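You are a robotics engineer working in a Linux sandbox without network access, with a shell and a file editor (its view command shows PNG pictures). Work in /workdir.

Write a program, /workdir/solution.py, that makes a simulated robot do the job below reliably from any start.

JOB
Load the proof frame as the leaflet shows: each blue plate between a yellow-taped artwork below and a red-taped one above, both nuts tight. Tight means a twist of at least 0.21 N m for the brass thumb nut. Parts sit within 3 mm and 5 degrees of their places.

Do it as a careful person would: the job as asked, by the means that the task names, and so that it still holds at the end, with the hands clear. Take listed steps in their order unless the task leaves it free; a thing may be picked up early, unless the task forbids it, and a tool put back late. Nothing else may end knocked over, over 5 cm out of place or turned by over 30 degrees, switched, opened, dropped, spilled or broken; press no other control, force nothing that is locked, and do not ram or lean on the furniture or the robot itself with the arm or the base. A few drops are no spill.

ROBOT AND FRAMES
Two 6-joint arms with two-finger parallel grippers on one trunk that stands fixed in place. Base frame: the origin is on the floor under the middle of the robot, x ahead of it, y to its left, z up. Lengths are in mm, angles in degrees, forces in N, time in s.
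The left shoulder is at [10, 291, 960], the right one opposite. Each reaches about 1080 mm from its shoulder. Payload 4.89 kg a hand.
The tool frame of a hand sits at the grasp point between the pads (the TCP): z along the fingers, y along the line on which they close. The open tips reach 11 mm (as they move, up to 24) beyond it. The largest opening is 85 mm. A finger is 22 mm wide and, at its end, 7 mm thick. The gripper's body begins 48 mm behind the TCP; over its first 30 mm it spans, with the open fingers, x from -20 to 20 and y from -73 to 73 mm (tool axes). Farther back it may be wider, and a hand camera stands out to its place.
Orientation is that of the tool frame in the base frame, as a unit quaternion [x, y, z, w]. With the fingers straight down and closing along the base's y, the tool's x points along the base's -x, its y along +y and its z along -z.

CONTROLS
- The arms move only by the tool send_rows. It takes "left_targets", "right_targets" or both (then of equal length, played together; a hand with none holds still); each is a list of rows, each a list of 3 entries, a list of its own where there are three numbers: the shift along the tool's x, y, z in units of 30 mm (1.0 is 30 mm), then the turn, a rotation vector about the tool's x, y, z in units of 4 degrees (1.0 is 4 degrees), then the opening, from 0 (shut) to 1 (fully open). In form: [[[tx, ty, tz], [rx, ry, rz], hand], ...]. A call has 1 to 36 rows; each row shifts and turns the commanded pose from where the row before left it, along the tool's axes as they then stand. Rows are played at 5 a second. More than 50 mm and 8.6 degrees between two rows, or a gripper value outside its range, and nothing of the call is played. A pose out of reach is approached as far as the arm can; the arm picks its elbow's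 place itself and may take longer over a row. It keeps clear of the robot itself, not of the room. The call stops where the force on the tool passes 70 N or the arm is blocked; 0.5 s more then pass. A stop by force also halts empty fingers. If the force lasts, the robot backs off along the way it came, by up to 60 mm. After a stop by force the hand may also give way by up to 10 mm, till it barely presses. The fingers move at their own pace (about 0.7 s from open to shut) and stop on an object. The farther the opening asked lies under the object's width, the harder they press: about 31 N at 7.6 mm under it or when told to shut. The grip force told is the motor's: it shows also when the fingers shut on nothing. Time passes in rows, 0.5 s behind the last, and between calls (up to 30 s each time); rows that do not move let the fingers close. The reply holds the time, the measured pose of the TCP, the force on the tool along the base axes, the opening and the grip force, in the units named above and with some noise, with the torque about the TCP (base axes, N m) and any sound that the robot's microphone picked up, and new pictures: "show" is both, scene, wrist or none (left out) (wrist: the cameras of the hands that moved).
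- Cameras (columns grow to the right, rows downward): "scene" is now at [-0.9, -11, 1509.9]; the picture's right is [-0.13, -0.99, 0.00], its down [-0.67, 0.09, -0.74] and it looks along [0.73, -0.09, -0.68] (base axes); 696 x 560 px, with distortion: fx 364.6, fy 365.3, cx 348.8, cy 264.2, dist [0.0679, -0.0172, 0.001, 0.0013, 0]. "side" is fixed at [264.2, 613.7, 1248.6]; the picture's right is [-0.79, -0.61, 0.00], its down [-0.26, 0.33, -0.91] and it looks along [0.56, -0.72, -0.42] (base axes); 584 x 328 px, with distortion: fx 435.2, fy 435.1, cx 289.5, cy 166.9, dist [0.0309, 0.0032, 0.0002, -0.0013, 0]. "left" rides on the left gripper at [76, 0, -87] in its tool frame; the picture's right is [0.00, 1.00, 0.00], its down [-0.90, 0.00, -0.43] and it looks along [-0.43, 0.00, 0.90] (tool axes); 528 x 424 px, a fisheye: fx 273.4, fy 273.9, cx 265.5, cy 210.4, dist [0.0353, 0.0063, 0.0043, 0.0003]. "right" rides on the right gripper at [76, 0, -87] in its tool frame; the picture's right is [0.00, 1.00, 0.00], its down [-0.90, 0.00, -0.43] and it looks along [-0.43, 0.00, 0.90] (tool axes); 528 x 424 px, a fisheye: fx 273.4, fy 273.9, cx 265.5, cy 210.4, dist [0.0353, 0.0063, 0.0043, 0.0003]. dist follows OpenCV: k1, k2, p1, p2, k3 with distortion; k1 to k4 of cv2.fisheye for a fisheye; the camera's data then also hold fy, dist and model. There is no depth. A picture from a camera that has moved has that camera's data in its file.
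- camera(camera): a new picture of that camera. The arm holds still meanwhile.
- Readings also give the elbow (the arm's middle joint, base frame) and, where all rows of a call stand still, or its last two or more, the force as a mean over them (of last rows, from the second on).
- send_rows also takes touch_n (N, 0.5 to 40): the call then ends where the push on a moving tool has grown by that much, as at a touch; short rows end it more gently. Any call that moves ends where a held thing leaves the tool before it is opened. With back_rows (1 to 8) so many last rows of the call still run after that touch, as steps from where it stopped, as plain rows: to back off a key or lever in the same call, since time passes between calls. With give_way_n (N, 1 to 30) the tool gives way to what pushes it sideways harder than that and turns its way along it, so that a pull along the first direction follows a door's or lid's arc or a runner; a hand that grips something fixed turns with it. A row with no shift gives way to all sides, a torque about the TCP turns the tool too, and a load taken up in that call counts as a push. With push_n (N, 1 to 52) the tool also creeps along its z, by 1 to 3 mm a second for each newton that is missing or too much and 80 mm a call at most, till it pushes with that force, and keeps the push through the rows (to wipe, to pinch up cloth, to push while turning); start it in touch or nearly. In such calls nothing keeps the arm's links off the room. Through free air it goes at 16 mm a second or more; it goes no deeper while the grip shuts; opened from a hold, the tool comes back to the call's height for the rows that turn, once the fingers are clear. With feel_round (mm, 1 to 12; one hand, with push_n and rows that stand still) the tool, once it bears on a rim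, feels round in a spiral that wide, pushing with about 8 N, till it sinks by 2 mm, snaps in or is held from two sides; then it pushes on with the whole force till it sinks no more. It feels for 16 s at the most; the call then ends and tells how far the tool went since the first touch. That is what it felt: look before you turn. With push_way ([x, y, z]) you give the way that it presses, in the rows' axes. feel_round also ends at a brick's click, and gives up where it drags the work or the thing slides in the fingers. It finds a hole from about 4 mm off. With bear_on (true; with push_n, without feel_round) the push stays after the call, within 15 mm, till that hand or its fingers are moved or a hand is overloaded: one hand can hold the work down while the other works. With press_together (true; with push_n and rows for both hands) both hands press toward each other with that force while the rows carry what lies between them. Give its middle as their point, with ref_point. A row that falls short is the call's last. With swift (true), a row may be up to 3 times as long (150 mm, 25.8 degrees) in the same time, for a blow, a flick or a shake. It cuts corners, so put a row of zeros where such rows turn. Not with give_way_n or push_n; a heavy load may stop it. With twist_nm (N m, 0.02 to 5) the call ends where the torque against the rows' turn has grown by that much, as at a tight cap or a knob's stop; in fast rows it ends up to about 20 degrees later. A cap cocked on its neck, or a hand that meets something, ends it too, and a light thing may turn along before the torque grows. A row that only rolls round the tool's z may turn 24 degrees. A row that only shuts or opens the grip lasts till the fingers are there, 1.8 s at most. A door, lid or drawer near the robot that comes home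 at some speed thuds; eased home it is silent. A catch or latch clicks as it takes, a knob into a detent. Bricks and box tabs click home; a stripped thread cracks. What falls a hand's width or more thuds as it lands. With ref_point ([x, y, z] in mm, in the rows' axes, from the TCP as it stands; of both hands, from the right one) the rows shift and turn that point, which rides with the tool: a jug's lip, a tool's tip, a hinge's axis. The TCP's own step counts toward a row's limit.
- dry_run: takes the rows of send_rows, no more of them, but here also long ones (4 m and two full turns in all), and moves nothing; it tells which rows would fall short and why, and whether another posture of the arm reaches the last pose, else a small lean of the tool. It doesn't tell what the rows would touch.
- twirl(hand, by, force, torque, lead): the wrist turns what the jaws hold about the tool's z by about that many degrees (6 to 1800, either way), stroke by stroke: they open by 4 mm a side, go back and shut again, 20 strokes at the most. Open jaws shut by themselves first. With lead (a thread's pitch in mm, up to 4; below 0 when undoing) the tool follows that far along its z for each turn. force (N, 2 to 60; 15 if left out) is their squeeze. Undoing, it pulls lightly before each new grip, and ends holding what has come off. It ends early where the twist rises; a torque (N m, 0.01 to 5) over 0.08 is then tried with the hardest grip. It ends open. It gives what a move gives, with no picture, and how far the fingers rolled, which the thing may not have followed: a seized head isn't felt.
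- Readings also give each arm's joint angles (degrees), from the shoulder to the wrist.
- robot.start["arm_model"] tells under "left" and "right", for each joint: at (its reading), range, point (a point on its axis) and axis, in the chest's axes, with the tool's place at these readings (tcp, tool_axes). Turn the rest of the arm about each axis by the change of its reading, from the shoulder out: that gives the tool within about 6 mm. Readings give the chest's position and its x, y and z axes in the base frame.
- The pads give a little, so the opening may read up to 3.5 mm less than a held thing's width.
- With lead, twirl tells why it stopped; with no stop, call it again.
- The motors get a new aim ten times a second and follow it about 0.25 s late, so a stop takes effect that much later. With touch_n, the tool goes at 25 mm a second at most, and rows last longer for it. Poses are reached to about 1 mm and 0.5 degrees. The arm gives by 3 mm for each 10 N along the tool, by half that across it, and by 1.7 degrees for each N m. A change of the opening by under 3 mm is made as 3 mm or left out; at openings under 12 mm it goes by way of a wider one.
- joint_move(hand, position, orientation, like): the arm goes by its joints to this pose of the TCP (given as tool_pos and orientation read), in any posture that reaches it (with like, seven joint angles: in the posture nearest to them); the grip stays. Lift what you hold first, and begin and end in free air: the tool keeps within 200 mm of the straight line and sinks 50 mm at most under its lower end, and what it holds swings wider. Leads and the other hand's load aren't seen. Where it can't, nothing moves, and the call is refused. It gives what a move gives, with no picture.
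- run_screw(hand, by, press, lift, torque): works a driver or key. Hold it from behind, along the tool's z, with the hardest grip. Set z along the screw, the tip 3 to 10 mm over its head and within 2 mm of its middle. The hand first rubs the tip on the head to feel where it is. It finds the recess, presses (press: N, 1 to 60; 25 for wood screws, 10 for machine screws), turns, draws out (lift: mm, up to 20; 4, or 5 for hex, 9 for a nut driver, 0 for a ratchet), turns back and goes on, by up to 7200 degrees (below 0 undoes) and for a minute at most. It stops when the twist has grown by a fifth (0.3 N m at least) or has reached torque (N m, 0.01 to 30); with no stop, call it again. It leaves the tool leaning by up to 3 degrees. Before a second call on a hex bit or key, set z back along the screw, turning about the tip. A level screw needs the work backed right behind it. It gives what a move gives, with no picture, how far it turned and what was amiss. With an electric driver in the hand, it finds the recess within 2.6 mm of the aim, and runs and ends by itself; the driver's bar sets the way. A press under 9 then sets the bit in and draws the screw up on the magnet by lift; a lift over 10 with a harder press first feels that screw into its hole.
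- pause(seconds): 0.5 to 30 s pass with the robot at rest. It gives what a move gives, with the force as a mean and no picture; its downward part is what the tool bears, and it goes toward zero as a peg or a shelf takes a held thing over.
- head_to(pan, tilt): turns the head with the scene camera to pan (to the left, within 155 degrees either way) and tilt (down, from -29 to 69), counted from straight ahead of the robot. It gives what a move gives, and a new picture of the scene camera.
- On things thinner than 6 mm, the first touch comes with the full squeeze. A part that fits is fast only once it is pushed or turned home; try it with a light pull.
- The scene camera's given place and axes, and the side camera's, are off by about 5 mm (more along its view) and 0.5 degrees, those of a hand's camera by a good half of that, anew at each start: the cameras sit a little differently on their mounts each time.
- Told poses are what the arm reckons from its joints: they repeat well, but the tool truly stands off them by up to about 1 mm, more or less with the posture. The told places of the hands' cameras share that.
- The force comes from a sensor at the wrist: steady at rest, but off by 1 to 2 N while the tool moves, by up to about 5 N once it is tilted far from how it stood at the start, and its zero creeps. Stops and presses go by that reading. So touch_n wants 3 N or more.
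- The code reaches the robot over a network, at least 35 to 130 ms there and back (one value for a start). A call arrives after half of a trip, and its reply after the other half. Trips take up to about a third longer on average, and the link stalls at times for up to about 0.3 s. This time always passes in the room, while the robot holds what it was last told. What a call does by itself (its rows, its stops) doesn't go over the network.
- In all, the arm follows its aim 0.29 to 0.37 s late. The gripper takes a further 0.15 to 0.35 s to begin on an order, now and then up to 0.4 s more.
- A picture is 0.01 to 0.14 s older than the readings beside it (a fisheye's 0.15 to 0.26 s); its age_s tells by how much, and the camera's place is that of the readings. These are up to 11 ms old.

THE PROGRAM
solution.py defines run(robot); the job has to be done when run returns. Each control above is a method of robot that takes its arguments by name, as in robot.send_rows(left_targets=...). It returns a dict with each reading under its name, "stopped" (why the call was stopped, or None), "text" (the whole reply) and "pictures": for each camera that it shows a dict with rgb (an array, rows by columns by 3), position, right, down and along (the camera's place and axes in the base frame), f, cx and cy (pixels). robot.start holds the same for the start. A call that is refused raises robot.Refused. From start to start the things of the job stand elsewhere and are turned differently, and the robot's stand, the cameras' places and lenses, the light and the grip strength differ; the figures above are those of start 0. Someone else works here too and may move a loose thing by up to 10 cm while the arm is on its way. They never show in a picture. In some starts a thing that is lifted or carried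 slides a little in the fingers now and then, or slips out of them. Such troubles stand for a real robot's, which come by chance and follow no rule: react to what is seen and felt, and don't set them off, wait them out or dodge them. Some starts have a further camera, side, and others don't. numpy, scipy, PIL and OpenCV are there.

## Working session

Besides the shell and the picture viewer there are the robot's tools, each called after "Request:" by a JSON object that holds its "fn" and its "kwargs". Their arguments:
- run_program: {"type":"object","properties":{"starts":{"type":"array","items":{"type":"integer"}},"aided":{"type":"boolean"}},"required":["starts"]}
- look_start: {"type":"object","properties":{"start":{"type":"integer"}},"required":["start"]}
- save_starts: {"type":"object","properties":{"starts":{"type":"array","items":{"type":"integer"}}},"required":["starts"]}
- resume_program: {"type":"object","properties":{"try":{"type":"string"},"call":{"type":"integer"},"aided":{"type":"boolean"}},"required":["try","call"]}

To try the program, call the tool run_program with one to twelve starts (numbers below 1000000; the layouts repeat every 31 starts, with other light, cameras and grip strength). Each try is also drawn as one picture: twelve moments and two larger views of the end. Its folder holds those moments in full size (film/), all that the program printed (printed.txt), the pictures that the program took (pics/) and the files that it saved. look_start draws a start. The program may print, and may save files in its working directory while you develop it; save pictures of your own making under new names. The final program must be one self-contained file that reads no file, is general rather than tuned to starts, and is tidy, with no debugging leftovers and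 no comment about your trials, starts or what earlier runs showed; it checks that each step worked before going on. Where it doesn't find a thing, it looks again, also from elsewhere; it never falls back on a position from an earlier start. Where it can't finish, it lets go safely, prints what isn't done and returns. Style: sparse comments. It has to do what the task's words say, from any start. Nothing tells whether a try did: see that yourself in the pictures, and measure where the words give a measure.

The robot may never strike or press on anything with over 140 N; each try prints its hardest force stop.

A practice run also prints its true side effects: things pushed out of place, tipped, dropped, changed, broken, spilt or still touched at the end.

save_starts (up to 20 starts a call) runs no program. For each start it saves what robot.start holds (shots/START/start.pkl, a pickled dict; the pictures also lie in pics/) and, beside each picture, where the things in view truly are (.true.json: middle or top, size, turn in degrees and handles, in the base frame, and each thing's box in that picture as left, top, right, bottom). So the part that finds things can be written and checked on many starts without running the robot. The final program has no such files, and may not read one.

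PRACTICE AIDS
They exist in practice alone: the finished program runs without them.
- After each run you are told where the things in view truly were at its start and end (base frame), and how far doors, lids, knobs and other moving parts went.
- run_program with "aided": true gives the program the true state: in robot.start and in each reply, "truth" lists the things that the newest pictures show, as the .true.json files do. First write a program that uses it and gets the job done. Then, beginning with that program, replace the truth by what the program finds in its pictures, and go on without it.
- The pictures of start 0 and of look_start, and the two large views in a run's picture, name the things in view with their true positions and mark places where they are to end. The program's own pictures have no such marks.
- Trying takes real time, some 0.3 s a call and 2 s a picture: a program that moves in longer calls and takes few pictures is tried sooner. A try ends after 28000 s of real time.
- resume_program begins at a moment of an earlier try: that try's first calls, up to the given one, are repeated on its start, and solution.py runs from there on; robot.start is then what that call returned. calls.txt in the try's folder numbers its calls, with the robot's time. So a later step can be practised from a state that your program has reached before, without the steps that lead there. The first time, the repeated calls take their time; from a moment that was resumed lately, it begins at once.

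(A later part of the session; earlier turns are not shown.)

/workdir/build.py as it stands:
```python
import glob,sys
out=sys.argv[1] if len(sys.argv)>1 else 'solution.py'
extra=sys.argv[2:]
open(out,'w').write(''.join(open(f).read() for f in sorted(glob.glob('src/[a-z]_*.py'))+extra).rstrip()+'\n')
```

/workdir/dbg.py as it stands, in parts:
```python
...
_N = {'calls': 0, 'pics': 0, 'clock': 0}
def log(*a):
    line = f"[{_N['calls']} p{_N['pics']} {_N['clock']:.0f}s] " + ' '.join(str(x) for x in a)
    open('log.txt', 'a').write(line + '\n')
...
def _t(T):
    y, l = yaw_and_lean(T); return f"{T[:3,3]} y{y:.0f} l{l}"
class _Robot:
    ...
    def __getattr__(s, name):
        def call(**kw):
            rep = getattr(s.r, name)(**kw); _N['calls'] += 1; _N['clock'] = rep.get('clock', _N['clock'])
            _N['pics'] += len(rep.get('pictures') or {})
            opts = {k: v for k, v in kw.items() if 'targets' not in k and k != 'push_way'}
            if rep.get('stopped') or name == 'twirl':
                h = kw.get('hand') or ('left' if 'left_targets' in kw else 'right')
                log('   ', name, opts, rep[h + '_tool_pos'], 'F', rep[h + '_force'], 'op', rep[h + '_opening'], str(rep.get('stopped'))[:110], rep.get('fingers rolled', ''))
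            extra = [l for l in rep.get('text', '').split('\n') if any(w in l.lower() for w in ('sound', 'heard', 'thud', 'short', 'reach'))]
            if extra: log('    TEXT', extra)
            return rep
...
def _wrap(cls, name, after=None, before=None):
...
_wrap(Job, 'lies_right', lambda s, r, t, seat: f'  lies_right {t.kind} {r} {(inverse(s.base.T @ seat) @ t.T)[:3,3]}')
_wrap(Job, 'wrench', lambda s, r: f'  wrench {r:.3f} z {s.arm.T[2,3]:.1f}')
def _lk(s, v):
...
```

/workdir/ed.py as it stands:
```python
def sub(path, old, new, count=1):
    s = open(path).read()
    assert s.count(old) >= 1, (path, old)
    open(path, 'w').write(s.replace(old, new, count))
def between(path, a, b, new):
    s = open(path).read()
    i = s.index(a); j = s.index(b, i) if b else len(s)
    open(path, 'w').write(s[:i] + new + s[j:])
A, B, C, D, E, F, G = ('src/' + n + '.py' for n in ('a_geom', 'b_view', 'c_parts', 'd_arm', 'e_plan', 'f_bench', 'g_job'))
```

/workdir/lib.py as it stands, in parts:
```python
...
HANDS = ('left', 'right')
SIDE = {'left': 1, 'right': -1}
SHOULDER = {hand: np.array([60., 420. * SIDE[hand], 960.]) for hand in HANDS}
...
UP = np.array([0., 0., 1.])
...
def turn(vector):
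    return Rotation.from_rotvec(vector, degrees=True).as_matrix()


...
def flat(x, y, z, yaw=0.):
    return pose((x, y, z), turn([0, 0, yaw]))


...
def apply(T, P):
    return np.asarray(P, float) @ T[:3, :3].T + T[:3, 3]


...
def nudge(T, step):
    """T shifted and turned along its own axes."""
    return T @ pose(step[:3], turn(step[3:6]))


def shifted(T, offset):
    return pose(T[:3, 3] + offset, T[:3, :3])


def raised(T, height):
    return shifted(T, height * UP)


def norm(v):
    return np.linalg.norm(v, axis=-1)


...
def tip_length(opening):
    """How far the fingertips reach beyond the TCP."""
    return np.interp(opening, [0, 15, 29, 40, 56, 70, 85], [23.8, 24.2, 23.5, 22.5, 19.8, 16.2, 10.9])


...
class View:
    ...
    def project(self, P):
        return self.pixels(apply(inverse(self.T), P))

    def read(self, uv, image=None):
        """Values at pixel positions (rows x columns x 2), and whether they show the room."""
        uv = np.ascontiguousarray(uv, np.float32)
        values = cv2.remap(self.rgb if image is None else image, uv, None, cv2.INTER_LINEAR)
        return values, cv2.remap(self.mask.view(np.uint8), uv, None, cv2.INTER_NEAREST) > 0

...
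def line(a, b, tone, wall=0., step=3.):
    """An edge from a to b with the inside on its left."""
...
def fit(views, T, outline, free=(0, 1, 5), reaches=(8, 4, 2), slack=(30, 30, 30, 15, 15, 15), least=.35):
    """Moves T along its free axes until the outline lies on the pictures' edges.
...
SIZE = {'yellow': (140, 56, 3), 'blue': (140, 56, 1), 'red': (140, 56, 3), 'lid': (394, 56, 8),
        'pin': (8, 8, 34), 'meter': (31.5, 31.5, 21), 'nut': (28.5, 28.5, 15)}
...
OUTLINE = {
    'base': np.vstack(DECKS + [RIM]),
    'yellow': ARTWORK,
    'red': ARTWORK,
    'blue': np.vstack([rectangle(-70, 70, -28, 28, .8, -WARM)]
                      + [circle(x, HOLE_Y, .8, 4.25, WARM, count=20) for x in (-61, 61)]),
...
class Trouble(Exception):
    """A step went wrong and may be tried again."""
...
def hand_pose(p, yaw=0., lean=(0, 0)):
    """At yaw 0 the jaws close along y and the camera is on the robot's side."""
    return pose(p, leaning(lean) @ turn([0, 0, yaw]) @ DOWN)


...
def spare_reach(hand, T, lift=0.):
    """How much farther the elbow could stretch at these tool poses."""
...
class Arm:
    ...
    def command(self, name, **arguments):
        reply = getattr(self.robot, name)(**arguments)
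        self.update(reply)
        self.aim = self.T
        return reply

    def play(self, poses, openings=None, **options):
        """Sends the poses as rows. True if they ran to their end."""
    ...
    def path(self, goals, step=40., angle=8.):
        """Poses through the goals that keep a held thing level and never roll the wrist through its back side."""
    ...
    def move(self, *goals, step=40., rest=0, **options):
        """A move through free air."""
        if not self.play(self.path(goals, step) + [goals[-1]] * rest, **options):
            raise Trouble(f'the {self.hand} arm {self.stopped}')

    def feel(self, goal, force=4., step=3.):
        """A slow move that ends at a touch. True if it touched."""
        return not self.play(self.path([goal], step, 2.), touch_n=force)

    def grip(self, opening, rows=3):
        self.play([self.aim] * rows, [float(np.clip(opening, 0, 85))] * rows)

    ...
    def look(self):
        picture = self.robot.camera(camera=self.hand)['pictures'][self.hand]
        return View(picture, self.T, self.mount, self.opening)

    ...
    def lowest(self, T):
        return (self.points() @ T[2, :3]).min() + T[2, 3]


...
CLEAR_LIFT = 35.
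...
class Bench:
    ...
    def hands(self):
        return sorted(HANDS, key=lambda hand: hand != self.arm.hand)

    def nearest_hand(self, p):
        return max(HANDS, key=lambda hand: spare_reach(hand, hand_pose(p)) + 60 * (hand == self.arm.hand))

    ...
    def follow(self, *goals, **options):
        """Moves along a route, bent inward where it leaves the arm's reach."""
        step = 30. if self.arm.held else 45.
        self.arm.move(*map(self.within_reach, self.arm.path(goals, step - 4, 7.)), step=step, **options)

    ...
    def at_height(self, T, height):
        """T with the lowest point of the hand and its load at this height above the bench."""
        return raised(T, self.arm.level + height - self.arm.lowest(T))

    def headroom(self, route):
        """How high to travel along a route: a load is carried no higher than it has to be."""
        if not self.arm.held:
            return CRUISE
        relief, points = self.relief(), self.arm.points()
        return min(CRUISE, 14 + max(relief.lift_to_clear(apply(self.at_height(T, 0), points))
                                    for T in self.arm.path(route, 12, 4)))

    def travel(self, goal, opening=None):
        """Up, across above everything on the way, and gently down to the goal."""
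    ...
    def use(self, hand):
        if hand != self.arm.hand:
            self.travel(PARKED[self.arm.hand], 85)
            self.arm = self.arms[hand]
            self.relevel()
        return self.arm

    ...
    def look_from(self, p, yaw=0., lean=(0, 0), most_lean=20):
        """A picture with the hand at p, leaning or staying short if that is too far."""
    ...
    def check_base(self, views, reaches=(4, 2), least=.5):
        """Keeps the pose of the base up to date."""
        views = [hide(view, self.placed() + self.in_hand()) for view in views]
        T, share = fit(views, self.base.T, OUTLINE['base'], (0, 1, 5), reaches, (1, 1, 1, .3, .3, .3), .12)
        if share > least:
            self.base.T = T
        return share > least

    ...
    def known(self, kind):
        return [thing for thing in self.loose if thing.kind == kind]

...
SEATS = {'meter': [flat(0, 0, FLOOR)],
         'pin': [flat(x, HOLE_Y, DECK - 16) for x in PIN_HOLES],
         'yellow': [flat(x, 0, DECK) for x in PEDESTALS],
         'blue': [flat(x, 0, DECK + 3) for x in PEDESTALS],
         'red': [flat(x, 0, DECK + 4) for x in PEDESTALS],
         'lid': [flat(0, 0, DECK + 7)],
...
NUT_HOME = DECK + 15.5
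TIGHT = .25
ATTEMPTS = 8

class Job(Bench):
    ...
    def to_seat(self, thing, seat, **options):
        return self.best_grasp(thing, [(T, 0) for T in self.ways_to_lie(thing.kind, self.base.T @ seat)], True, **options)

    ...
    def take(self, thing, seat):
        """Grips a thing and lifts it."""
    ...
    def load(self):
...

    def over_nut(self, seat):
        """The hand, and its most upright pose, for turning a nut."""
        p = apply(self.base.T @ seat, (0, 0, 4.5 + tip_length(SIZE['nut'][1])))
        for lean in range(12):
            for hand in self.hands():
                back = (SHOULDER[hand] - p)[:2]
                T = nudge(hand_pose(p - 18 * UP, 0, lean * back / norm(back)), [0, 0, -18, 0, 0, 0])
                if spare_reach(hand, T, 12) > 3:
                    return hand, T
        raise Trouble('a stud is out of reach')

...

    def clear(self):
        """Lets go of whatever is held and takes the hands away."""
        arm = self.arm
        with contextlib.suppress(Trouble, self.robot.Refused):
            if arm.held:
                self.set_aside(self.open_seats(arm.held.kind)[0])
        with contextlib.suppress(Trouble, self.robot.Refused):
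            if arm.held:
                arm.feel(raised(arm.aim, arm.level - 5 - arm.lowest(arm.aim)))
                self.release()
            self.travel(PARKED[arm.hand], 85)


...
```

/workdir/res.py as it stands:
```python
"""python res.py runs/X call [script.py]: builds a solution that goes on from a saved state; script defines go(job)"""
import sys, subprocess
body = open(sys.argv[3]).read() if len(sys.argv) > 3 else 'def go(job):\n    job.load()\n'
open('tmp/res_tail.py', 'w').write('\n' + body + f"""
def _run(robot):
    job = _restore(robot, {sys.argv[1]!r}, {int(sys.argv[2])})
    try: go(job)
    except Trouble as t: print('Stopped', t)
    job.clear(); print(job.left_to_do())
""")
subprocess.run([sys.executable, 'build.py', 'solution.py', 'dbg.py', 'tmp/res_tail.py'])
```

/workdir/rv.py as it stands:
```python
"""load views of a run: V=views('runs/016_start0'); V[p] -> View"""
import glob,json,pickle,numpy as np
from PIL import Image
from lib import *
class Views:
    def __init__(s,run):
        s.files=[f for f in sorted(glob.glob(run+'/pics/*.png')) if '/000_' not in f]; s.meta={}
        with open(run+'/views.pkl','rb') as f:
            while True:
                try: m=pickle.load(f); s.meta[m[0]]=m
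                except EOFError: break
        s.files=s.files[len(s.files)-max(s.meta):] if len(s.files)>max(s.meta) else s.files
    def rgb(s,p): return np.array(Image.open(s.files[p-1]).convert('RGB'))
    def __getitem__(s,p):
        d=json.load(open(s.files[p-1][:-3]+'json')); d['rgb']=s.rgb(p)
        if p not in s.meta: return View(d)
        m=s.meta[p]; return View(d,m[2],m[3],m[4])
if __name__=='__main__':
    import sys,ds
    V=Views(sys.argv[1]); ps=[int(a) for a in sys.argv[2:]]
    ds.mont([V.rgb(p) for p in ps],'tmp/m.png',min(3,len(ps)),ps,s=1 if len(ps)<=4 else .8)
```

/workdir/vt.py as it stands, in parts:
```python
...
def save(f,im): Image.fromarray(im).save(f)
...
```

```bash
cd /workdir && python - <<'EOF'
from ed import *
sub(G, "TIGHT = .25\n", "PROOF_TWIST, LAST_TWIST = .24, .35\n")
between(G, "    def over_nut(self, seat):", "    def clear(self):", '''    def nut_home(self, seat):
        return self.base.T @ flat(*seat[:2, 3], NUT_HOME)

    def over_nut(self, seat):
        """The hand, and its most upright pose, for turning a nut that is home."""
        p = apply(self.nut_home(seat), (0, 0, 4.5 + tip_length(SIZE['nut'][1])))
        for lean in range(12):
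            for hand in self.hands():
                back = (SHOULDER[hand] - p)[:2]
                T = nudge(hand_pose(p - 18 * UP, 0, lean * back / norm(back)), [0, 0, -18, 0, 0, 0])
                if spare_reach(hand, T, 20) > 3:
                    return hand, T
        raise Trouble('a stud is out of reach')

    def nut_gap(self, seat):
        """How far a nut is seen to stand above its home."""
        self.travel(raised(self.over_nut(seat)[1], 50), 44)
        view = self.arm.look()
        self.check_base([view])
        T, share = fit([view], raised(self.nut_home(seat), 4), OUTLINE['nut'], (2,))
        if share < .25:
            raise Trouble('a thumb nut is not seen on its stud')
        return np.clip((T - self.nut_home(seat))[2, 3], 0, 8)

    def tighten(self, seat):
        """Runs a nut down and proves its twist."""
        arm = self.use(self.over_nut(seat)[0])
        gap = self.nut_gap(seat)
        home = self.over_nut(seat)[1]
        self.follow(raised(home, gap + 20), rest=1)
        if arm.feel(raised(home, gap), 5, 4):
            raise Trouble('something is in the way at a thumb nut')
        for _ in range(6):
            arm.command('twirl', hand=arm.hand, by=1080, lead=1.25, torque=.2)
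            arm.asked = arm.opening
            T = raised(home, max((arm.T - home)[2, 3], 0))
            if (arm.stopped or (T - home)[2, 3] < 1) and self.wrench(T, PROOF_TWIST):
                self.wrench(T, LAST_TWIST)
                break
        else:
            raise Trouble('a thumb nut does not get tight')
        if self.nut_gap(seat) > 3:
            raise Trouble('a thumb nut has stuck above the lid')
        self.tight.append(seat)

    def wrench(self, T, twist):
        """Turns a nut slowly with the hardest grip. True if it bore the twist."""
        arm = self.arm
        arm.move(nudge(T, [0, 0, 0, 0, 0, -20]), rest=1)
        unloaded = arm.moment
        arm.grip(0, 6)
        if abs(arm.opening - SIZE['nut'][1]) > 4:
            raise Trouble('a thumb nut is not on its stud')
        twist += np.clip((arm.moment - unloaded) @ T[:3, 2], -.1, .1)
        slipped = arm.play([nudge(arm.aim, [0, 0, 0, 0, 0, 2 * k]) for k in range(1, 36)], twist_nm=float(twist))
        arm.grip(44, 5)
        return not slipped

''')
sub('dbg.py', "_wrap(Job, 'wrench', lambda s, r: f'  wrench {r:.3f} z {s.arm.T[2,3]:.1f}')", "_wrap(Job, 'wrench', lambda s, r, T, tw: f'  wrench {tw} {r} z {s.arm.T[2,3]:.1f}')\n_wrap(Job, 'nut_gap', lambda s, r, seat: f'  nut gap {r:.1f}')")
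EOF
tail -3 runs/027_start9/calls.txt
cat > tmp/drop2.py <<'EOF'
def go(job):
    job.arm = job.arms['right']; arm = job.arm
    job.loose = []
    def close(p, yaw, lean=38, dist=42):
        d = -turn([0, 0, yaw])[:2, 0]
        T = hand_pose((0, 0, 0), yaw, lean * d)
        cam = (T @ arm.mount)[:3, 3]
        T = shifted(T, np.r_[np.array(p[:2]) + dist * d, p[2] + 50] - cam)
        log(_t(T), arm.lowest(T) - arm.level)
        job.travel(raised(T, 40), 85); arm.feel(T, 4, 4); arm.play([arm.aim] * 3); arm.look()
    close((790, -98, 744), -45)
    close((790, -98, 744), 0)
    close((773, 9, 751), -100)
    close((715, -288, 747), 0, dist=60)
    close((739, -155, 750), 0, dist=60)
EOF
python res.py runs/022_start9 34 tmp/drop2.py
```

```text
159 290.9 s camera
160 291.8 s send_rows
161 296.9 s send_rows
```

Request:
{"fn": "resume_program", "kwargs": {"try": "runs/027_start9", "call": 161}}

```text
start 9: the program ran to its end; ended at 356 s after 33 calls; force stops 0; side effects: proof nut0 on the floor; picture: runs/028_start9/film.png
truly, at the start (base frame, mm): proof frame base middle [882.0, -67.0, 771.0], turned -90.0 degrees; yellow-taped lower artwork middle [749.0, 254.0, 755.0], turned -88.0 degrees; red-taped upper artwork middle [955.0, 235.0, 755.0], turned -90.0 degrees; small blue test plate middle [870.0, 252.0, 754.0], turned -88.0 degrees; register pin middle [750.0, 77.0, 757.0], turned -90.0 degrees; register pin middle [750.0, 32.0, 757.0], turned -90.0 degrees; yellow-taped lower artwork middle [937.0, -449.0, 755.0], turned -87.0 degrees; red-taped upper artwork middle [856.0, -417.0, 755.0], turned -88.0 degrees; small blue test plate middle [778.0, -452.0, 754.0], turned -91.0 degrees; register pin middle [750.0,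 -13.0, 757.0], turned -90.0 degrees; register pin middle [750.0, -58.0, 757.0], turned -90.0 degrees; orange light meter middle [767.0, -207.0, 750.0], turned 79.0 degrees; clear pressure lid middle [990.0, -100.0, 758.0], turned -90.0 degrees; brass thumb nut middle [747.0, -102.0, 747.0], turned 62.0 degrees; brass thumb nut middle [714.0, -266.0, 747.0], turned -142.0 degrees
truly, at the end (base frame, mm): proof frame base middle [882.0, -67.0, 771.0], turned -90.0 degrees; yellow-taped lower artwork middle [749.0, 254.0, 755.0], turned -88.0 degrees; red-taped upper artwork middle [955.0, 235.0, 755.0], turned -90.0 degrees; small blue test plate middle [870.0, 252.0, 754.0], turned -88.0 degrees; register pin middle [826.0, -77.0, 757.0], turned -136.0 degrees; register pin middle [803.0, -78.0, 744.0], turned 47.0 degrees; yellow-taped lower artwork middle [937.0, -449.0, 755.0], turned -87.0 degrees; red-taped upper artwork middle [856.0, -417.0, 755.0], turned -88.0 degrees; small blue test plate middle [778.0, -452.0, 754.0], turned -91.0 degrees; register pin middle [773.0, 9.0, 751.0], turned -28.0 degrees; register pin middle [781.0, -96.0, 744.0], turned -135.0 degrees; orange light meter middle [741.0, -153.0, 750.0], turned 39.0 degrees; clear pressure lid middle [990.0, -100.0, 758.0], turned -90.0 degrees; brass thumb nut middle [1078.0, -307.0, 7.0], turned 139.0 degrees; brass thumb nut middle [721.0, -341.0, 747.0], turned -66.0 degrees
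['1 x light meter', '4 x register pin', '2 x yellow-taped artwork', '2 x blue plate', '2 x red-taped artwork', '1 x lid', '2 x thumb nut', 'tightening 2 x thumb nut']
```

```bash
cd /workdir && cut -c1-220 runs/028_start9/log.txt; python rv.py runs/028_start9 3 4 5 6 7
```

```text
[36 p2 0s] [ 843.  -147.7  772. ] y-45 l[-26.9  26.9] 10.19714543255077
[39 p2 306s]     send_rows {'touch_n': 4} [843.3, -147.4, 783.9] F [-1.6, -3.4, 0.9] op 84.8 stopped in row 10 (right hand): the force on the tool changed by as much as was asked; the commanded pose now  
[41 p3 307s] [862.6 -95.7 772. ] y0 l[-38.  -0.] 10.197145432550656
[45 p3 316s]     send_rows {'touch_n': 4} [862.7, -95.5, 783.5] F [0.2, -4.2, 1.8] op 85.2 stopped in row 10 (right hand): the force on the tool changed by as much as was asked; the commanded pose now  
[47 p4 317s] [762.7 -62.9 779. ] y-100 l[ 6.6 37.4] 17.197145432550656
[53 p5 330s] [ 769.6 -285.7  775. ] y0 l[-38.  -0.] 13.197145432550656
[59 p6 342s] [ 793.6 -152.7  778. ] y0 l[-38.  -0.] 16.197145432550656
[67 p7 356s] end 40 cpu 1
```

View /workdir/tmp/m.png

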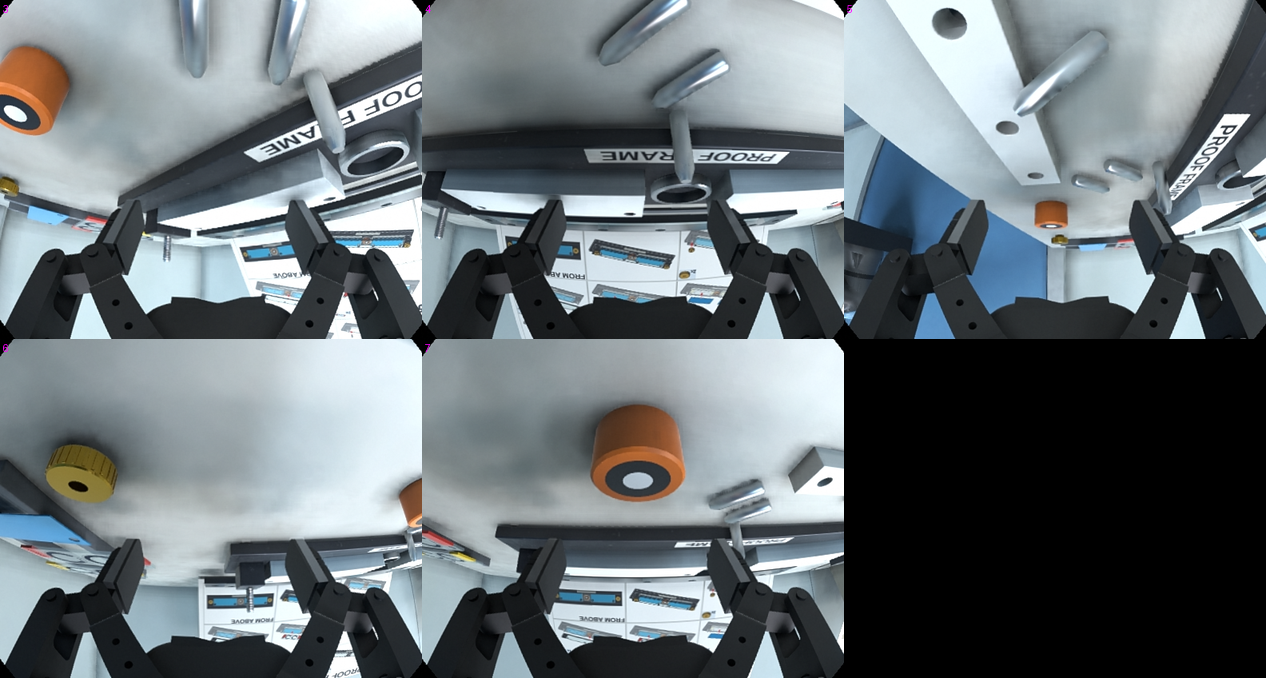

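```bash
cd /workdir && python build.py lib.py && python - <<'EOF'
from rv import *
import cv2
V=Views('runs/028_start9')
tiles=[]
def rect(p,c,yaw,pitch=0):
    v=V[p]; c=np.array(c,float); d=turn([0,0,yaw])@turn([0,-pitch,0])[:,0]
    n=np.cross(d,c-v.T[:3,3]); n/=norm(n)
    s,t=np.meshgrid(np.arange(-25,25,.08),np.arange(-10,10,.08))
    im=v.read(v.project(c+s[...,None]*d+t[...,None]*n),V.rgb(p).astype(np.float32))[0].clip(0,255).astype(np.uint8).copy()
    for k in range(-25,25,5): cv2.line(im,(int((k+25)/.08),0),(int((k+25)/.08),8),(255,0,0),1)
    for k in (-4,4): cv2.line(im,(0,int((k+10)/.08)),(20,int((k+10)/.08)),(255,0,0),1)
    return im
tiles=[rect(4,(803,-78,744),137),rect(4,(781,-96,744),135),rect(5,(773,9,751),-28,-25),rect(3,(826,-77,757),45,45)]
Image.fromarray(np.vstack([np.hstack(tiles[:2]),np.hstack(tiles[2:])])).save('tmp/m.png')
EOF
```

```text
(no output)
```

View /workdir/tmp/m.png

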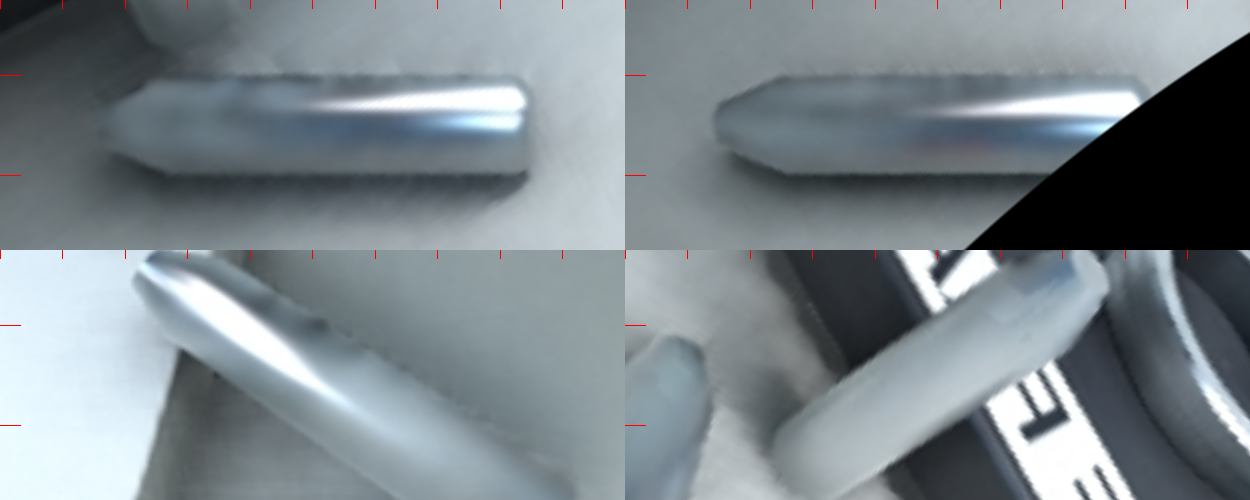

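```bash
cd /workdir && python - <<'EOF'
import json,glob
f=sorted(glob.glob('shots/0/**/*.true.json',recursive=True))[0]; d=json.load(open(f)); print(f); print(json.dumps(d)[:900])
EOF
for r in 9 11 1 5 8 10; do grep "== bring" runs/024_start$r/log.txt | awk '{printf "%s:%s ", $1,$NF}'; echo; done
```

```text
shots/0/pics/000_left.true.json
{"time_s": 0.0, "things": [{"name": "proof frame base", "centre": [812.0, -187.0, 771.0], "size": [410.0, 96.0, 61.0], "yaw": -85.0, "tilt": 0, "foot_top_z": [740.0, 801.0], "box": [49, 241, 233, 306]}, {"name": "yellow-taped lower artwork", "centre": [696.0, 200.0, 755.0], "size": [140.0, 56.0, 3.0], "yaw": -92.0, "tilt": 0, "foot_top_z": [754.0, 757.0], "box": [292, 210, 376, 244]}, {"name": "red-taped upper artwork", "centre": [925.0, 184.0, 755.0], "size": [140.0, 56.0, 3.0], "yaw": -91.0, "tilt": 0, "foot_top_z": [754.0, 757.0], "box": [278, 309, 346, 331]}, {"name": "small blue test plate", "centre": [812.0, 167.0, 754.0], "size": [140.0, 56.0, 1.0], "yaw": -94.0, "tilt": 0, "foot_top_z": [754.0, 755.0], "box": [270, 266, 347, 295]}, {"name": "register pin", "centre": [700.0, 27.0, 757.0], "size": [8.0, 8.0, 34.0], "yaw": -90.0, "tilt": 0, "foot_top_z": [740.0, 774.0], "box": [228,
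[34:meter [54:pin [70:pin [86:pin [103:pin [120:yellow [140:yellow [161:blue [181:blue [202:red [222:red [243:lid [267:nut [283:nut [302:nut 
[34:meter [54:pin [71:pin [88:pin [104:pin [120:yellow [140:yellow [160:blue [180:blue [197:blue [219:red [239:red [282:red [303:lid [325:nut [344:nut 
[34:meter [54:pin [70:pin [86:pin [102:pin [119:yellow [140:yellow [160:blue [180:blue [202:red [223:red [245:lid [271:nut [292:nut 
[34:meter [54:pin [71:pin [88:pin [104:pin [120:yellow [140:yellow [160:blue [180:blue [200:red [220:red [241:lid [268:nut [287:nut 
[34:meter [55:pin [71:pin [87:pin [103:pin [119:yellow [139:yellow [159:blue [179:blue [200:red [229:red [250:lid [276:nut [295:nut [307:nut 
[34:meter [54:pin [71:pin [87:pin [103:pin [120:yellow [140:yellow [160:blue [180:blue [201:red [221:red [242:lid [268:nut [284:nut [303:nut [315:nut 
```

```bash
cd /workdir && python - <<'EOF'
from ed import *
sub('dbg.py', "            _N['pics'] += len(rep.get('pictures') or {})\n", "            _N['pics'] += len(rep.get('pictures') or {})\n            if rep.get('pictures'): _N['truth'] = rep.get('truth')\n")
EOF
cat > tmp/drops.py <<'EOF'
def go(job):
    rng = np.random.default_rng(int(job.base.T[0, 3] * 10 + job.base.T[1, 3]))
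    NM = {'pin': 'register pin', 'nut': 'brass thumb nut', 'meter': 'orange light meter'}
    def truths(kind):
        t = _N['truth']; t = t['things'] if isinstance(t, dict) else t
        return [x for x in t if x['name'] == NM[kind]]
    def slip(kind, i):
        thing = job.known(kind)[0]; seat = SEATS[kind][i]
        job.look_from(thing.T[:3, 3] + (0, 0, 200), most_lean=10); before = [np.array(x['centre']) for x in truths(kind)]
        job.take(thing, seat); arm = job.arm
        goal = raised(job.to_seat(thing, seat, hands=[arm.hand], holding=True).goal @ arm.hold, CLEAR_LIFT)
        h = job.headroom([goal]); a, b = job.at_height(arm.aim, h), job.at_height(goal, h)
        job.follow(a)
        way = arm.path([b], 26, 7); n = len(way); k = int(rng.uniform(-1, n - .5))
        way += [way[-1]] * 3
        arm.play(way, [0] * k + [SIZE[kind][1] + 20] * (n + 3 - k)); arm.held = None
        p = way[min(k + 2, n)][:3, 3]
        job.look_from(np.r_[p[:2] + (-40, 0), arm.level + 210], most_lean=10)
        new = [x for x in truths(kind) if all(norm(np.array(x['centre']) - b) > 3 for b in before)]
        log('slip', kind, 'row', k, 'of', n, p, '->', [(x['centre'], x['tilt']) for x in new])
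        for x in new[:1]:
            c = np.r_[x['centre'][:2], arm.level]
            if abs(x['centre'][2] - 770) > 40: continue
            job.use(job.nearest_hand(c + (0, 0, 75)))
            for off in ((20, -70, 78), (20, 70, 78), (70, 0, 78)):
                job.look_from(c + off, most_lean=30)
            log('CLOSE', kind, x['centre'], x['tilt'], x['yaw'])
    for kind, i in [('pin', i) for i in range(4)] + [('meter', 0), ('nut', 0), ('nut', 1)]:
        try: slip(kind, i)
        except Trouble: job.arm.held = None; job.arm.grip(50, 5)
    for hand in HANDS[::-1]:
        job.use(hand)
        for y in (10, 170): job.look_from(job.base.T[:3, 3] + (-25, y * SIDE[hand], 190))
EOF
python res.py runs/024_start11 34 tmp/drops.py
```

```text
(no output)
```

Request:
{"fn": "resume_program", "kwargs": {"try": "runs/024_start11", "call": 34, "aided": true}}

```text
start 11: the program ran to its end; ended at 343 s after 191 calls; force stops 0; side effects: none; picture: runs/029_start11/film.png
truly, at the start (base frame, mm): proof frame base middle [821.0, -279.0, 771.0], turned -94.0 degrees; yellow-taped lower artwork middle [745.0, 67.0, 755.0], turned -88.0 degrees; red-taped upper artwork middle [991.0, 59.0, 741.0], turned -92.0 degrees; small blue test plate middle [820.0, 70.0, 754.0], turned -88.0 degrees; register pin middle [700.0, -73.0, 757.0], turned -90.0 degrees; register pin middle [700.0, -118.0, 757.0], turned -90.0 degrees; yellow-taped lower artwork middle [976.0, -563.0, 741.0], turned -90.0 degrees; red-taped upper artwork middle [860.0, -600.0, 755.0], turned -91.0 degrees; small blue test plate middle [673.0, -561.0, 754.0], turned -101.0 degrees; register pin middle [700.0, -163.0, 757.0], turned -90.0 degrees; register pin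 middle [700.0, -208.0, 757.0], turned -90.0 degrees; orange light meter middle [647.0, -332.0, 750.0], turned -5.0 degrees; clear pressure lid middle [940.0, -250.0, 758.0], turned -90.0 degrees; brass thumb nut middle [712.0, -330.0, 747.0], turned -94.0 degrees; brass thumb nut middle [668.0, -412.0, 747.0], turned 158.0 degrees
truly, at the end (base frame, mm): proof frame base middle [821.0, -279.0, 771.0], turned -94.0 degrees; yellow-taped lower artwork middle [745.0, 67.0, 755.0], turned -88.0 degrees; red-taped upper artwork middle [991.0, 59.0, 741.0], turned -92.0 degrees; small blue test plate middle [820.0, 70.0, 754.0], turned -88.0 degrees; register pin middle [786.0, -321.0, 770.0], turned -40.0 degrees; register pin middle [721.0, -239.0, 744.0], turned 164.0 degrees; yellow-taped lower artwork middle [976.0, -563.0, 741.0], turned -90.0 degrees; red-taped upper artwork middle [860.0, -600.0, 755.0], turned -91.0 degrees; small blue test plate middle [673.0, -561.0, 754.0], turned -101.0 degrees; register pin middle [810.0, -229.0, 786.0], turned -93.0 degrees; register pin middle [752.0, -187.0, 744.0], turned -42.0 degrees; orange light meter middle [674.0, -330.0, 750.0], turned 5.0 degrees; clear pressure lid middle [940.0, -250.0, 758.0], turned -90.0 degrees; brass thumb nut middle [660.0, -278.0, 747.0], turned -101.0 degrees; brass thumb nut middle [823.0, -118.0, 778.0], turned 160.0 degrees; red mesh tin middle [755.0, 590.0, 749.0], turned -90.0 degrees
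['1 x light meter', '4 x register pin', '2 x yellow-taped artwork', '2 x blue plate', '2 x red-taped artwork', '1 x lid', '2 x thumb nut', 'tightening 2 x thumb nut']
```

```bash
cd /workdir && grep -E "slip|CLOSE|TROUBLE|TEXT|end " runs/029_start11/log.txt | cut -c1-200; python res.py runs/024_start1 34 tmp/drops.py
```

```text
[53 p6 105s] slip pin row 4 of 12 [ 788.  -160.6  830.6] -> [([752.0, -187.0, 744.0], 90)]
[64 p9 120s] CLOSE pin [752.0, -187.0, 744.0] 90 -42.0
[81 p13 142s] slip pin row 5 of 7 [ 839.7 -246.2  828.8] -> [([810.0, -229.0, 786.0], 0)]
[92 p16 156s] CLOSE pin [810.0, -229.0, 786.0] 0 -93.0
[109 p20 179s] slip pin row 3 of 10 [ 781.  -235.5  829.4] -> [([721.0, -239.0, 744.0], 90)]
[120 p23 192s] CLOSE pin [721.0, -239.0, 744.0] 90 164.0
[137 p27 218s] slip pin row 9 of 15 [ 801.3 -361.3  830.1] -> [([786.0, -321.0, 770.0], 0)]
[148 p30 231s] CLOSE pin [786.0, -321.0, 770.0] 0 -40.0
[167 p34 260s] slip meter row 1 of 13 [ 700.5 -316.   819. ] -> [([674.0, -330.0, 750.0], 0)]
[178 p37 275s] CLOSE meter [674.0, -330.0, 750.0] 0 5.0
[196 p41 300s] slip nut row 11 of 14 [835.2 -97.4 844.3] -> [([823.0, -118.0, 778.0], 8)]
[207 p44 314s] CLOSE nut [823.0, -118.0, 778.0] 8 160.0
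[213 p46 321s] TROUBLE the thumb nut is not where it was
[225 p50 343s] end 215 cpu 5
```

Request:
{"fn": "resume_program", "kwargs": {"try": "runs/024_start1", "call": 34, "aided": true}}

```text
start 1: the program crashed; ended at 320 s after 175 calls; force stops 0; side effects: none; picture: runs/030_start1/film.png
truly, at the start (base frame, mm): proof frame base middle [811.0, -115.0, 771.0], turned 88.0 degrees; yellow-taped lower artwork middle [672.0, 204.0, 755.0], turned -87.0 degrees; red-taped upper artwork middle [905.0, 185.0, 755.0], turned -90.0 degrees; small blue test plate middle [813.0, 206.0, 754.0], turned -90.0 degrees; register pin middle [700.0, 27.0, 757.0], turned -90.0 degrees; register pin middle [700.0, -18.0, 757.0], turned -90.0 degrees; yellow-taped lower artwork middle [894.0, -501.0, 755.0], turned -85.0 degrees; red-taped upper artwork middle [805.0, -485.0, 755.0], turned -90.0 degrees; small blue test plate middle [725.0, -466.0, 754.0], turned -92.0 degrees; register pin middle [700.0, -63.0, 757.0], turned -90.0 degrees; register pin middle [700.0, -108.0, 757.0], turned -90.0 degrees; orange light meter middle [649.0, -81.0, 750.0], turned -91.0 degrees; clear pressure lid middle [940.0, -150.0, 758.0], turned -90.0 degrees; brass thumb nut middle [674.0, -280.0, 747.0], turned -61.0 degrees; brass thumb nut middle [708.0, -357.0, 747.0], turned -88.0 degrees
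truly, at the end (base frame, mm): proof frame base middle [811.0, -115.0, 771.0], turned 88.0 degrees; yellow-taped lower artwork middle [672.0, 204.0, 755.0], turned -87.0 degrees; red-taped upper artwork middle [905.0, 185.0, 755.0], turned -90.0 degrees; small blue test plate middle [813.0, 206.0, 754.0], turned -90.0 degrees; register pin middle [757.0, 58.0, 744.0], turned -19.0 degrees; register pin middle [718.0, -94.0, 744.0], turned -8.0 degrees; yellow-taped lower artwork middle [894.0, -501.0, 755.0], turned -85.0 degrees; red-taped upper artwork middle [805.0, -485.0, 755.0], turned -90.0 degrees; small blue test plate middle [725.0, -466.0, 754.0], turned -92.0 degrees; register pin middle [771.0, -126.0, 770.0], turned -90.0 degrees; register pin middle [689.0, -229.0, 744.0], turned 5.0 degrees; orange light meter middle [741.0, -99.0, 750.0], turned -49.0 degrees; clear pressure lid middle [940.0, -150.0, 758.0], turned -90.0 degrees; brass thumb nut middle [674.0, -280.0, 747.0], turned -61.0 degrees; brass thumb nut middle [764.0, -336.0, 755.0], turned -2.0 degrees; proof frame leaflet middle [1086.0, -150.0, 873.0], turned -90.0 degrees
Traceback (most recent call last):
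  File "solution.py", line 1606, in run
    try: _run(_Robot(robot))
         ~~~~^^^^^^^^^^^^^^^
  File "solution.py", line 1646, in _run
    try: go(job)
         ~~^^^^^
  File "solution.py", line 1638, in go
    try: slip(kind, i)
         ~~~~^^^^^^^^^
  File "solution.py", line 1617, in slip
    thing = job.known(kind)[0]; seat = SEATS[kind][i]
            ~~~~~~~~~~~~~~~^^^
IndexError: list index out of range
```

```bash
cd /workdir && grep -E "slip|CLOSE|TROUBLE|TEXT|end " runs/030_start1/log.txt | cut -c1-200 | head -16; sed -i 's/        thing = job.known(kind)\[0\]; seat/        if not job.known(kind): job.sweep(kind)\n        thing = job.known(kind)[0]; seat/' tmp/drops.py; cat > strays.py <<'EOF'
"""the close views of dropped round things"""
import re,glob
from rv import *
def cases(runs):
    for run in runs:
        V=Views(run)
        for l in open(run+'/log.txt'):
            m=re.match(r'\[\d+ p(\d+) .*CLOSE (\w+) \[(.*)\] (\S+) (\S+)',l)
            if m: yield run,V,int(m.group(1)),m.group(2),np.array(eval(m.group(3)),float),float(m.group(4)),float(m.group(5))
def crop(V,p,c,r=45,s=2):
    u=V[p].project(c).round().astype(int).clip(0,[527,423])
    im=np.pad(V.rgb(p),((r,r),(r,r),(0,0)))[u[1]:u[1]+2*r,u[0]:u[0]+2*r]
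    return cv2.resize(im,None,fx=s,fy=s,interpolation=cv2.INTER_CUBIC)
if __name__=='__main__':
    import sys
    rows=[np.hstack([crop(V,q,c) for q in range(p-3,p+1)]) for run,V,p,k,c,t,y in cases(sys.argv[1:])]
    if len(rows)%2: rows.append(rows[0]*0)
    Image.fromarray(np.vstack([np.hstack(rows[i:i+2]) for i in range(0,len(rows),2)])).save('tmp/m.png')
EOF
python strays.py runs/029_start11 runs/030_start1; python res.py runs/024_start8 34 tmp/drops.py
```

```text
[53 p6 104s] slip pin row 8 of 12 [ 781.9 -258.   827.8] -> [([689.0, -229.0, 744.0], 90)]
[64 p9 117s] CLOSE pin [689.0, -229.0, 744.0] 90 5.0
[81 p13 139s] slip pin row 3 of 5 [ 793.  -147.9  827.8] -> [([771.0, -126.0, 770.0], 0)]
[92 p16 152s] CLOSE pin [771.0, -126.0, 770.0] 0 -90.0
[109 p20 174s] slip pin row 2 of 5 [795.8 -80.  827.2] -> [([718.0, -95.0, 744.0], 90)]
[120 p23 188s] CLOSE pin [718.0, -95.0, 744.0] 90 2.0
[137 p27 214s] slip pin row 5 of 11 [773.6  39.5 827.8] -> [([757.0, 58.0, 744.0], 90)]
[149 p30 235s] CLOSE pin [757.0, 58.0, 744.0] 90 -19.0
[169 p34 269s] slip meter row 6 of 13 [ 760.8 -103.4  816.4] -> [([741.0, -99.0, 750.0], 0)]
[180 p37 282s] CLOSE meter [741.0, -99.0, 750.0] 0 -49.0
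[198 p41 306s] slip nut row 2 of 5 [ 804.6 -296.5  842.7] -> [([764.0, -336.0, 755.0], 90)]
[209 p44 320s] CLOSE nut [764.0, -336.0, 755.0] 90 -2.0
    try: slip(kind, i)
  File "solution.py", line 1617, in slip
[209 p44 320s] end 226 cpu 5
```

View /workdir/tmp/m.png

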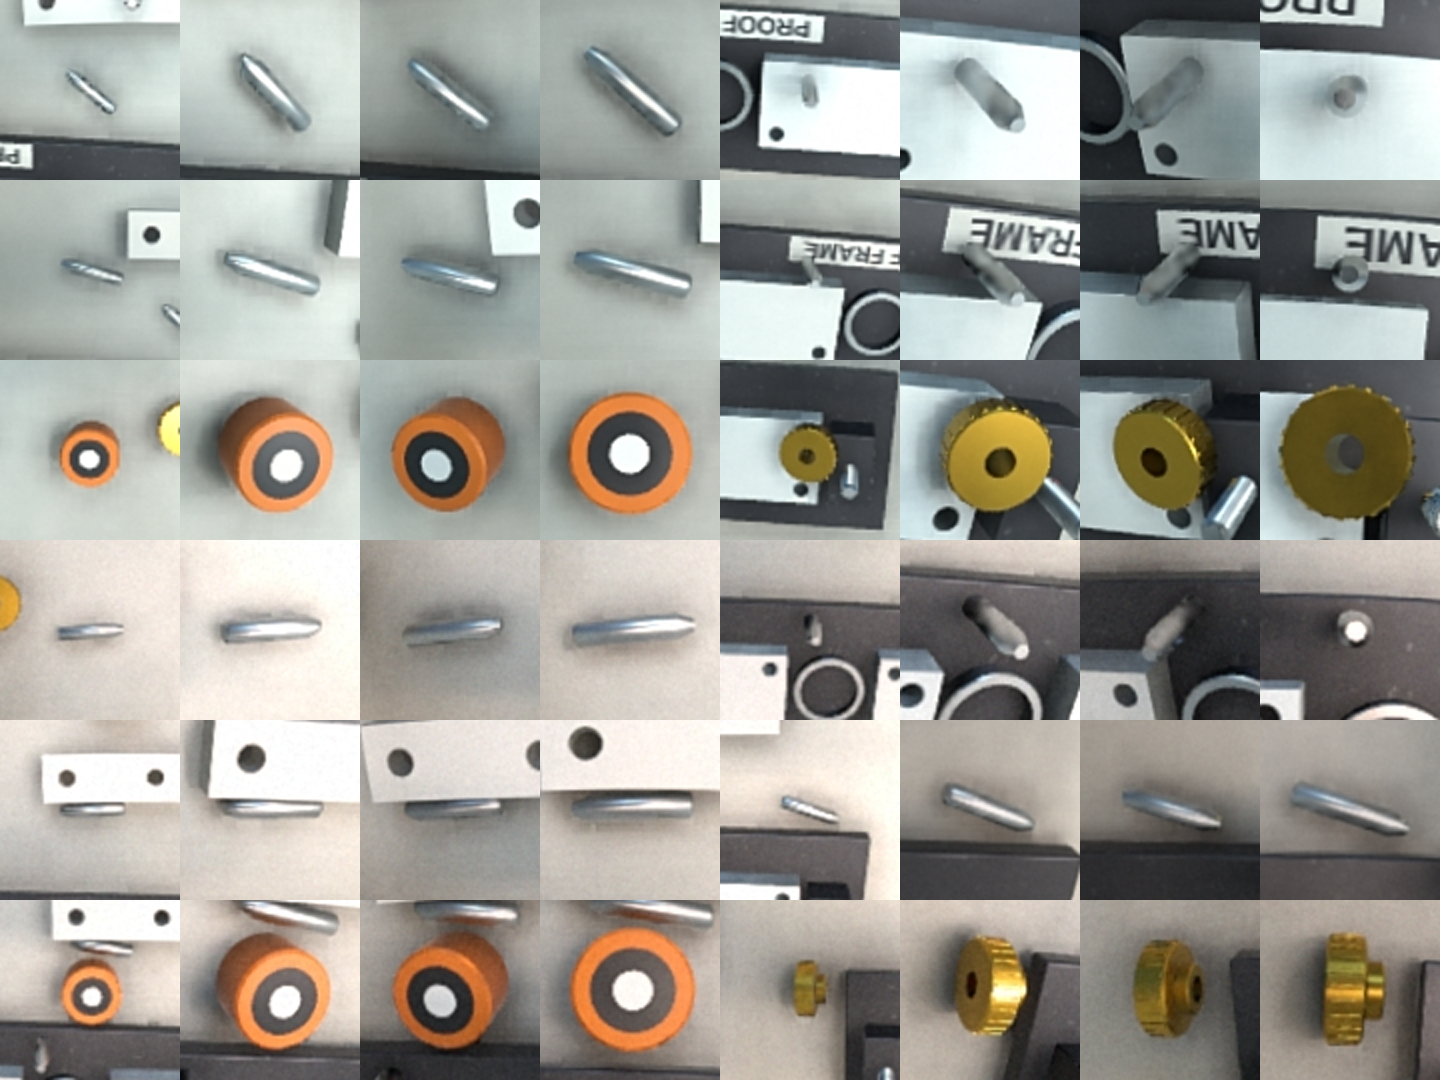

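Request:
{"fn": "resume_program", "kwargs": {"try": "runs/024_start8", "call": 34, "aided": true}}

```text
start 8: the program ran to its end; ended at 377 s after 201 calls; force stops 0; side effects: none; picture: runs/031_start8/film.png
truly, at the start (base frame, mm): proof frame base middle [820.0, -142.0, 771.0], turned -92.0 degrees; yellow-taped lower artwork middle [695.0, 204.0, 755.0], turned -94.0 degrees; red-taped upper artwork middle [1017.0, 163.0, 741.0], turned -95.0 degrees; small blue test plate middle [829.0, 151.0, 754.0], turned -90.0 degrees; register pin middle [700.0, 27.0, 757.0], turned -90.0 degrees; register pin middle [700.0, -18.0, 757.0], turned -90.0 degrees; yellow-taped lower artwork middle [929.0, -501.0, 755.0], turned -87.0 degrees; red-taped upper artwork middle [813.0, -464.0, 755.0], turned -88.0 degrees; small blue test plate middle [696.0, -465.0, 754.0], turned -91.0 degrees; register pin middle [700.0, -63.0, 757.0], turned -90.0 degrees; register pin middle [700.0, -108.0, 757.0], turned -90.0 degrees; orange light meter middle [700.0, 72.0, 750.0], turned -20.0 degrees; clear pressure lid middle [940.0, -150.0, 758.0], turned -90.0 degrees; brass thumb nut middle [681.0, -168.0, 747.0], turned 124.0 degrees; brass thumb nut middle [713.0, -360.0, 747.0], turned -24.0 degrees
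truly, at the end (base frame, mm): 
['1 x light meter', '4 x register pin', '2 x yellow-taped artwork', '2 x blue plate', '2 x red-taped artwork', '1 x lid', '2 x thumb nut', 'tightening 2 x thumb nut']
```

```bash
cd /workdir && grep -E "CLOSE|TROUBLE|TEXT|end " runs/031_start8/log.txt | cut -c1-200 | head -16; python res.py runs/024_start10 34 tmp/drops.py
```

```text
[64 p9 123s] CLOSE pin [730.0, -86.0, 744.0] 90 -36.0
[92 p16 161s] CLOSE pin [785.0, -91.0, 770.0] 0 -92.0
[120 p23 199s] CLOSE pin [765.0, -40.0, 744.0] 90 9.0
[148 p30 241s] CLOSE pin [776.0, -161.0, 770.0] 0 -144.0
[178 p37 285s] CLOSE meter [738.0, 7.0, 750.0] 0 17.0
[207 p44 331s] CLOSE nut [723.0, -341.0, 747.0] 180 -6.0
[235 p52 377s] end 257 cpu 5
```

Request:
{"fn": "resume_program", "kwargs": {"try": "runs/024_start10", "call": 34, "aided": true}}

```text
start 10: the program ran to its end; ended at 365 s after 199 calls; force stops 0; side effects: none; picture: runs/032_start10/film.png
truly, at the start (base frame, mm): proof frame base middle [826.0, -182.0, 771.0], turned -86.0 degrees; yellow-taped lower artwork middle [688.0, 167.0, 755.0], turned -88.0 degrees; red-taped upper artwork middle [922.0, 163.0, 755.0], turned -89.0 degrees; small blue test plate middle [783.0, 169.0, 754.0], turned -95.0 degrees; register pin middle [700.0, 27.0, 757.0], turned -90.0 degrees; register pin middle [700.0, -18.0, 757.0], turned -90.0 degrees; yellow-taped lower artwork middle [934.0, -501.0, 755.0], turned -89.0 degrees; red-taped upper artwork middle [805.0, -485.0, 755.0], turned -90.0 degrees; small blue test plate middle [675.0, -503.0, 754.0], turned -93.0 degrees; register pin middle [700.0, -63.0, 757.0], turned -90.0 degrees; register pin middle [700.0, -108.0, 757.0], turned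 -90.0 degrees; orange light meter middle [658.0, -129.0, 750.0], turned -145.0 degrees; clear pressure lid middle [940.0, -150.0, 758.0], turned -90.0 degrees; brass thumb nut middle [719.0, -202.0, 747.0], turned 141.0 degrees; brass thumb nut middle [704.0, -271.0, 747.0], turned 60.0 degrees
truly, at the end (base frame, mm): proof frame base middle [826.0, -182.0, 771.0], turned -86.0 degrees; yellow-taped lower artwork middle [688.0, 167.0, 755.0], turned -88.0 degrees; red-taped upper artwork middle [922.0, 163.0, 755.0], turned -89.0 degrees; small blue test plate middle [783.0, 169.0, 754.0], turned -95.0 degrees; register pin middle [843.0, -312.0, 786.0], turned -15.0 degrees; register pin middle [749.0, -199.0, 744.0], turned 67.0 degrees; yellow-taped lower artwork middle [934.0, -501.0, 755.0], turned -89.0 degrees; red-taped upper artwork middle [805.0, -485.0, 755.0], turned -90.0 degrees; small blue test plate middle [675.0, -503.0, 754.0], turned -93.0 degrees; register pin middle [718.0, -98.0, 744.0], turned 176.0 degrees; register pin middle [744.0, -65.0, 744.0], turned -86.0 degrees; orange light meter middle [745.0, -140.0, 750.0], turned 145.0 degrees; clear pressure lid middle [940.0, -150.0, 758.0], turned -90.0 degrees; brass thumb nut middle [803.0, -23.0, 778.0], turned 137.0 degrees; brass thumb nut middle [692.0, -207.0, 747.0], turned 76.0 degrees; red mesh tin middle [755.0, 690.0, 749.0], turned -90.0 degrees
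['1 x light meter', '4 x register pin', '2 x yellow-taped artwork', '2 x blue plate', '2 x red-taped artwork', '1 x lid', '2 x thumb nut', 'tightening 2 x thumb nut']
```

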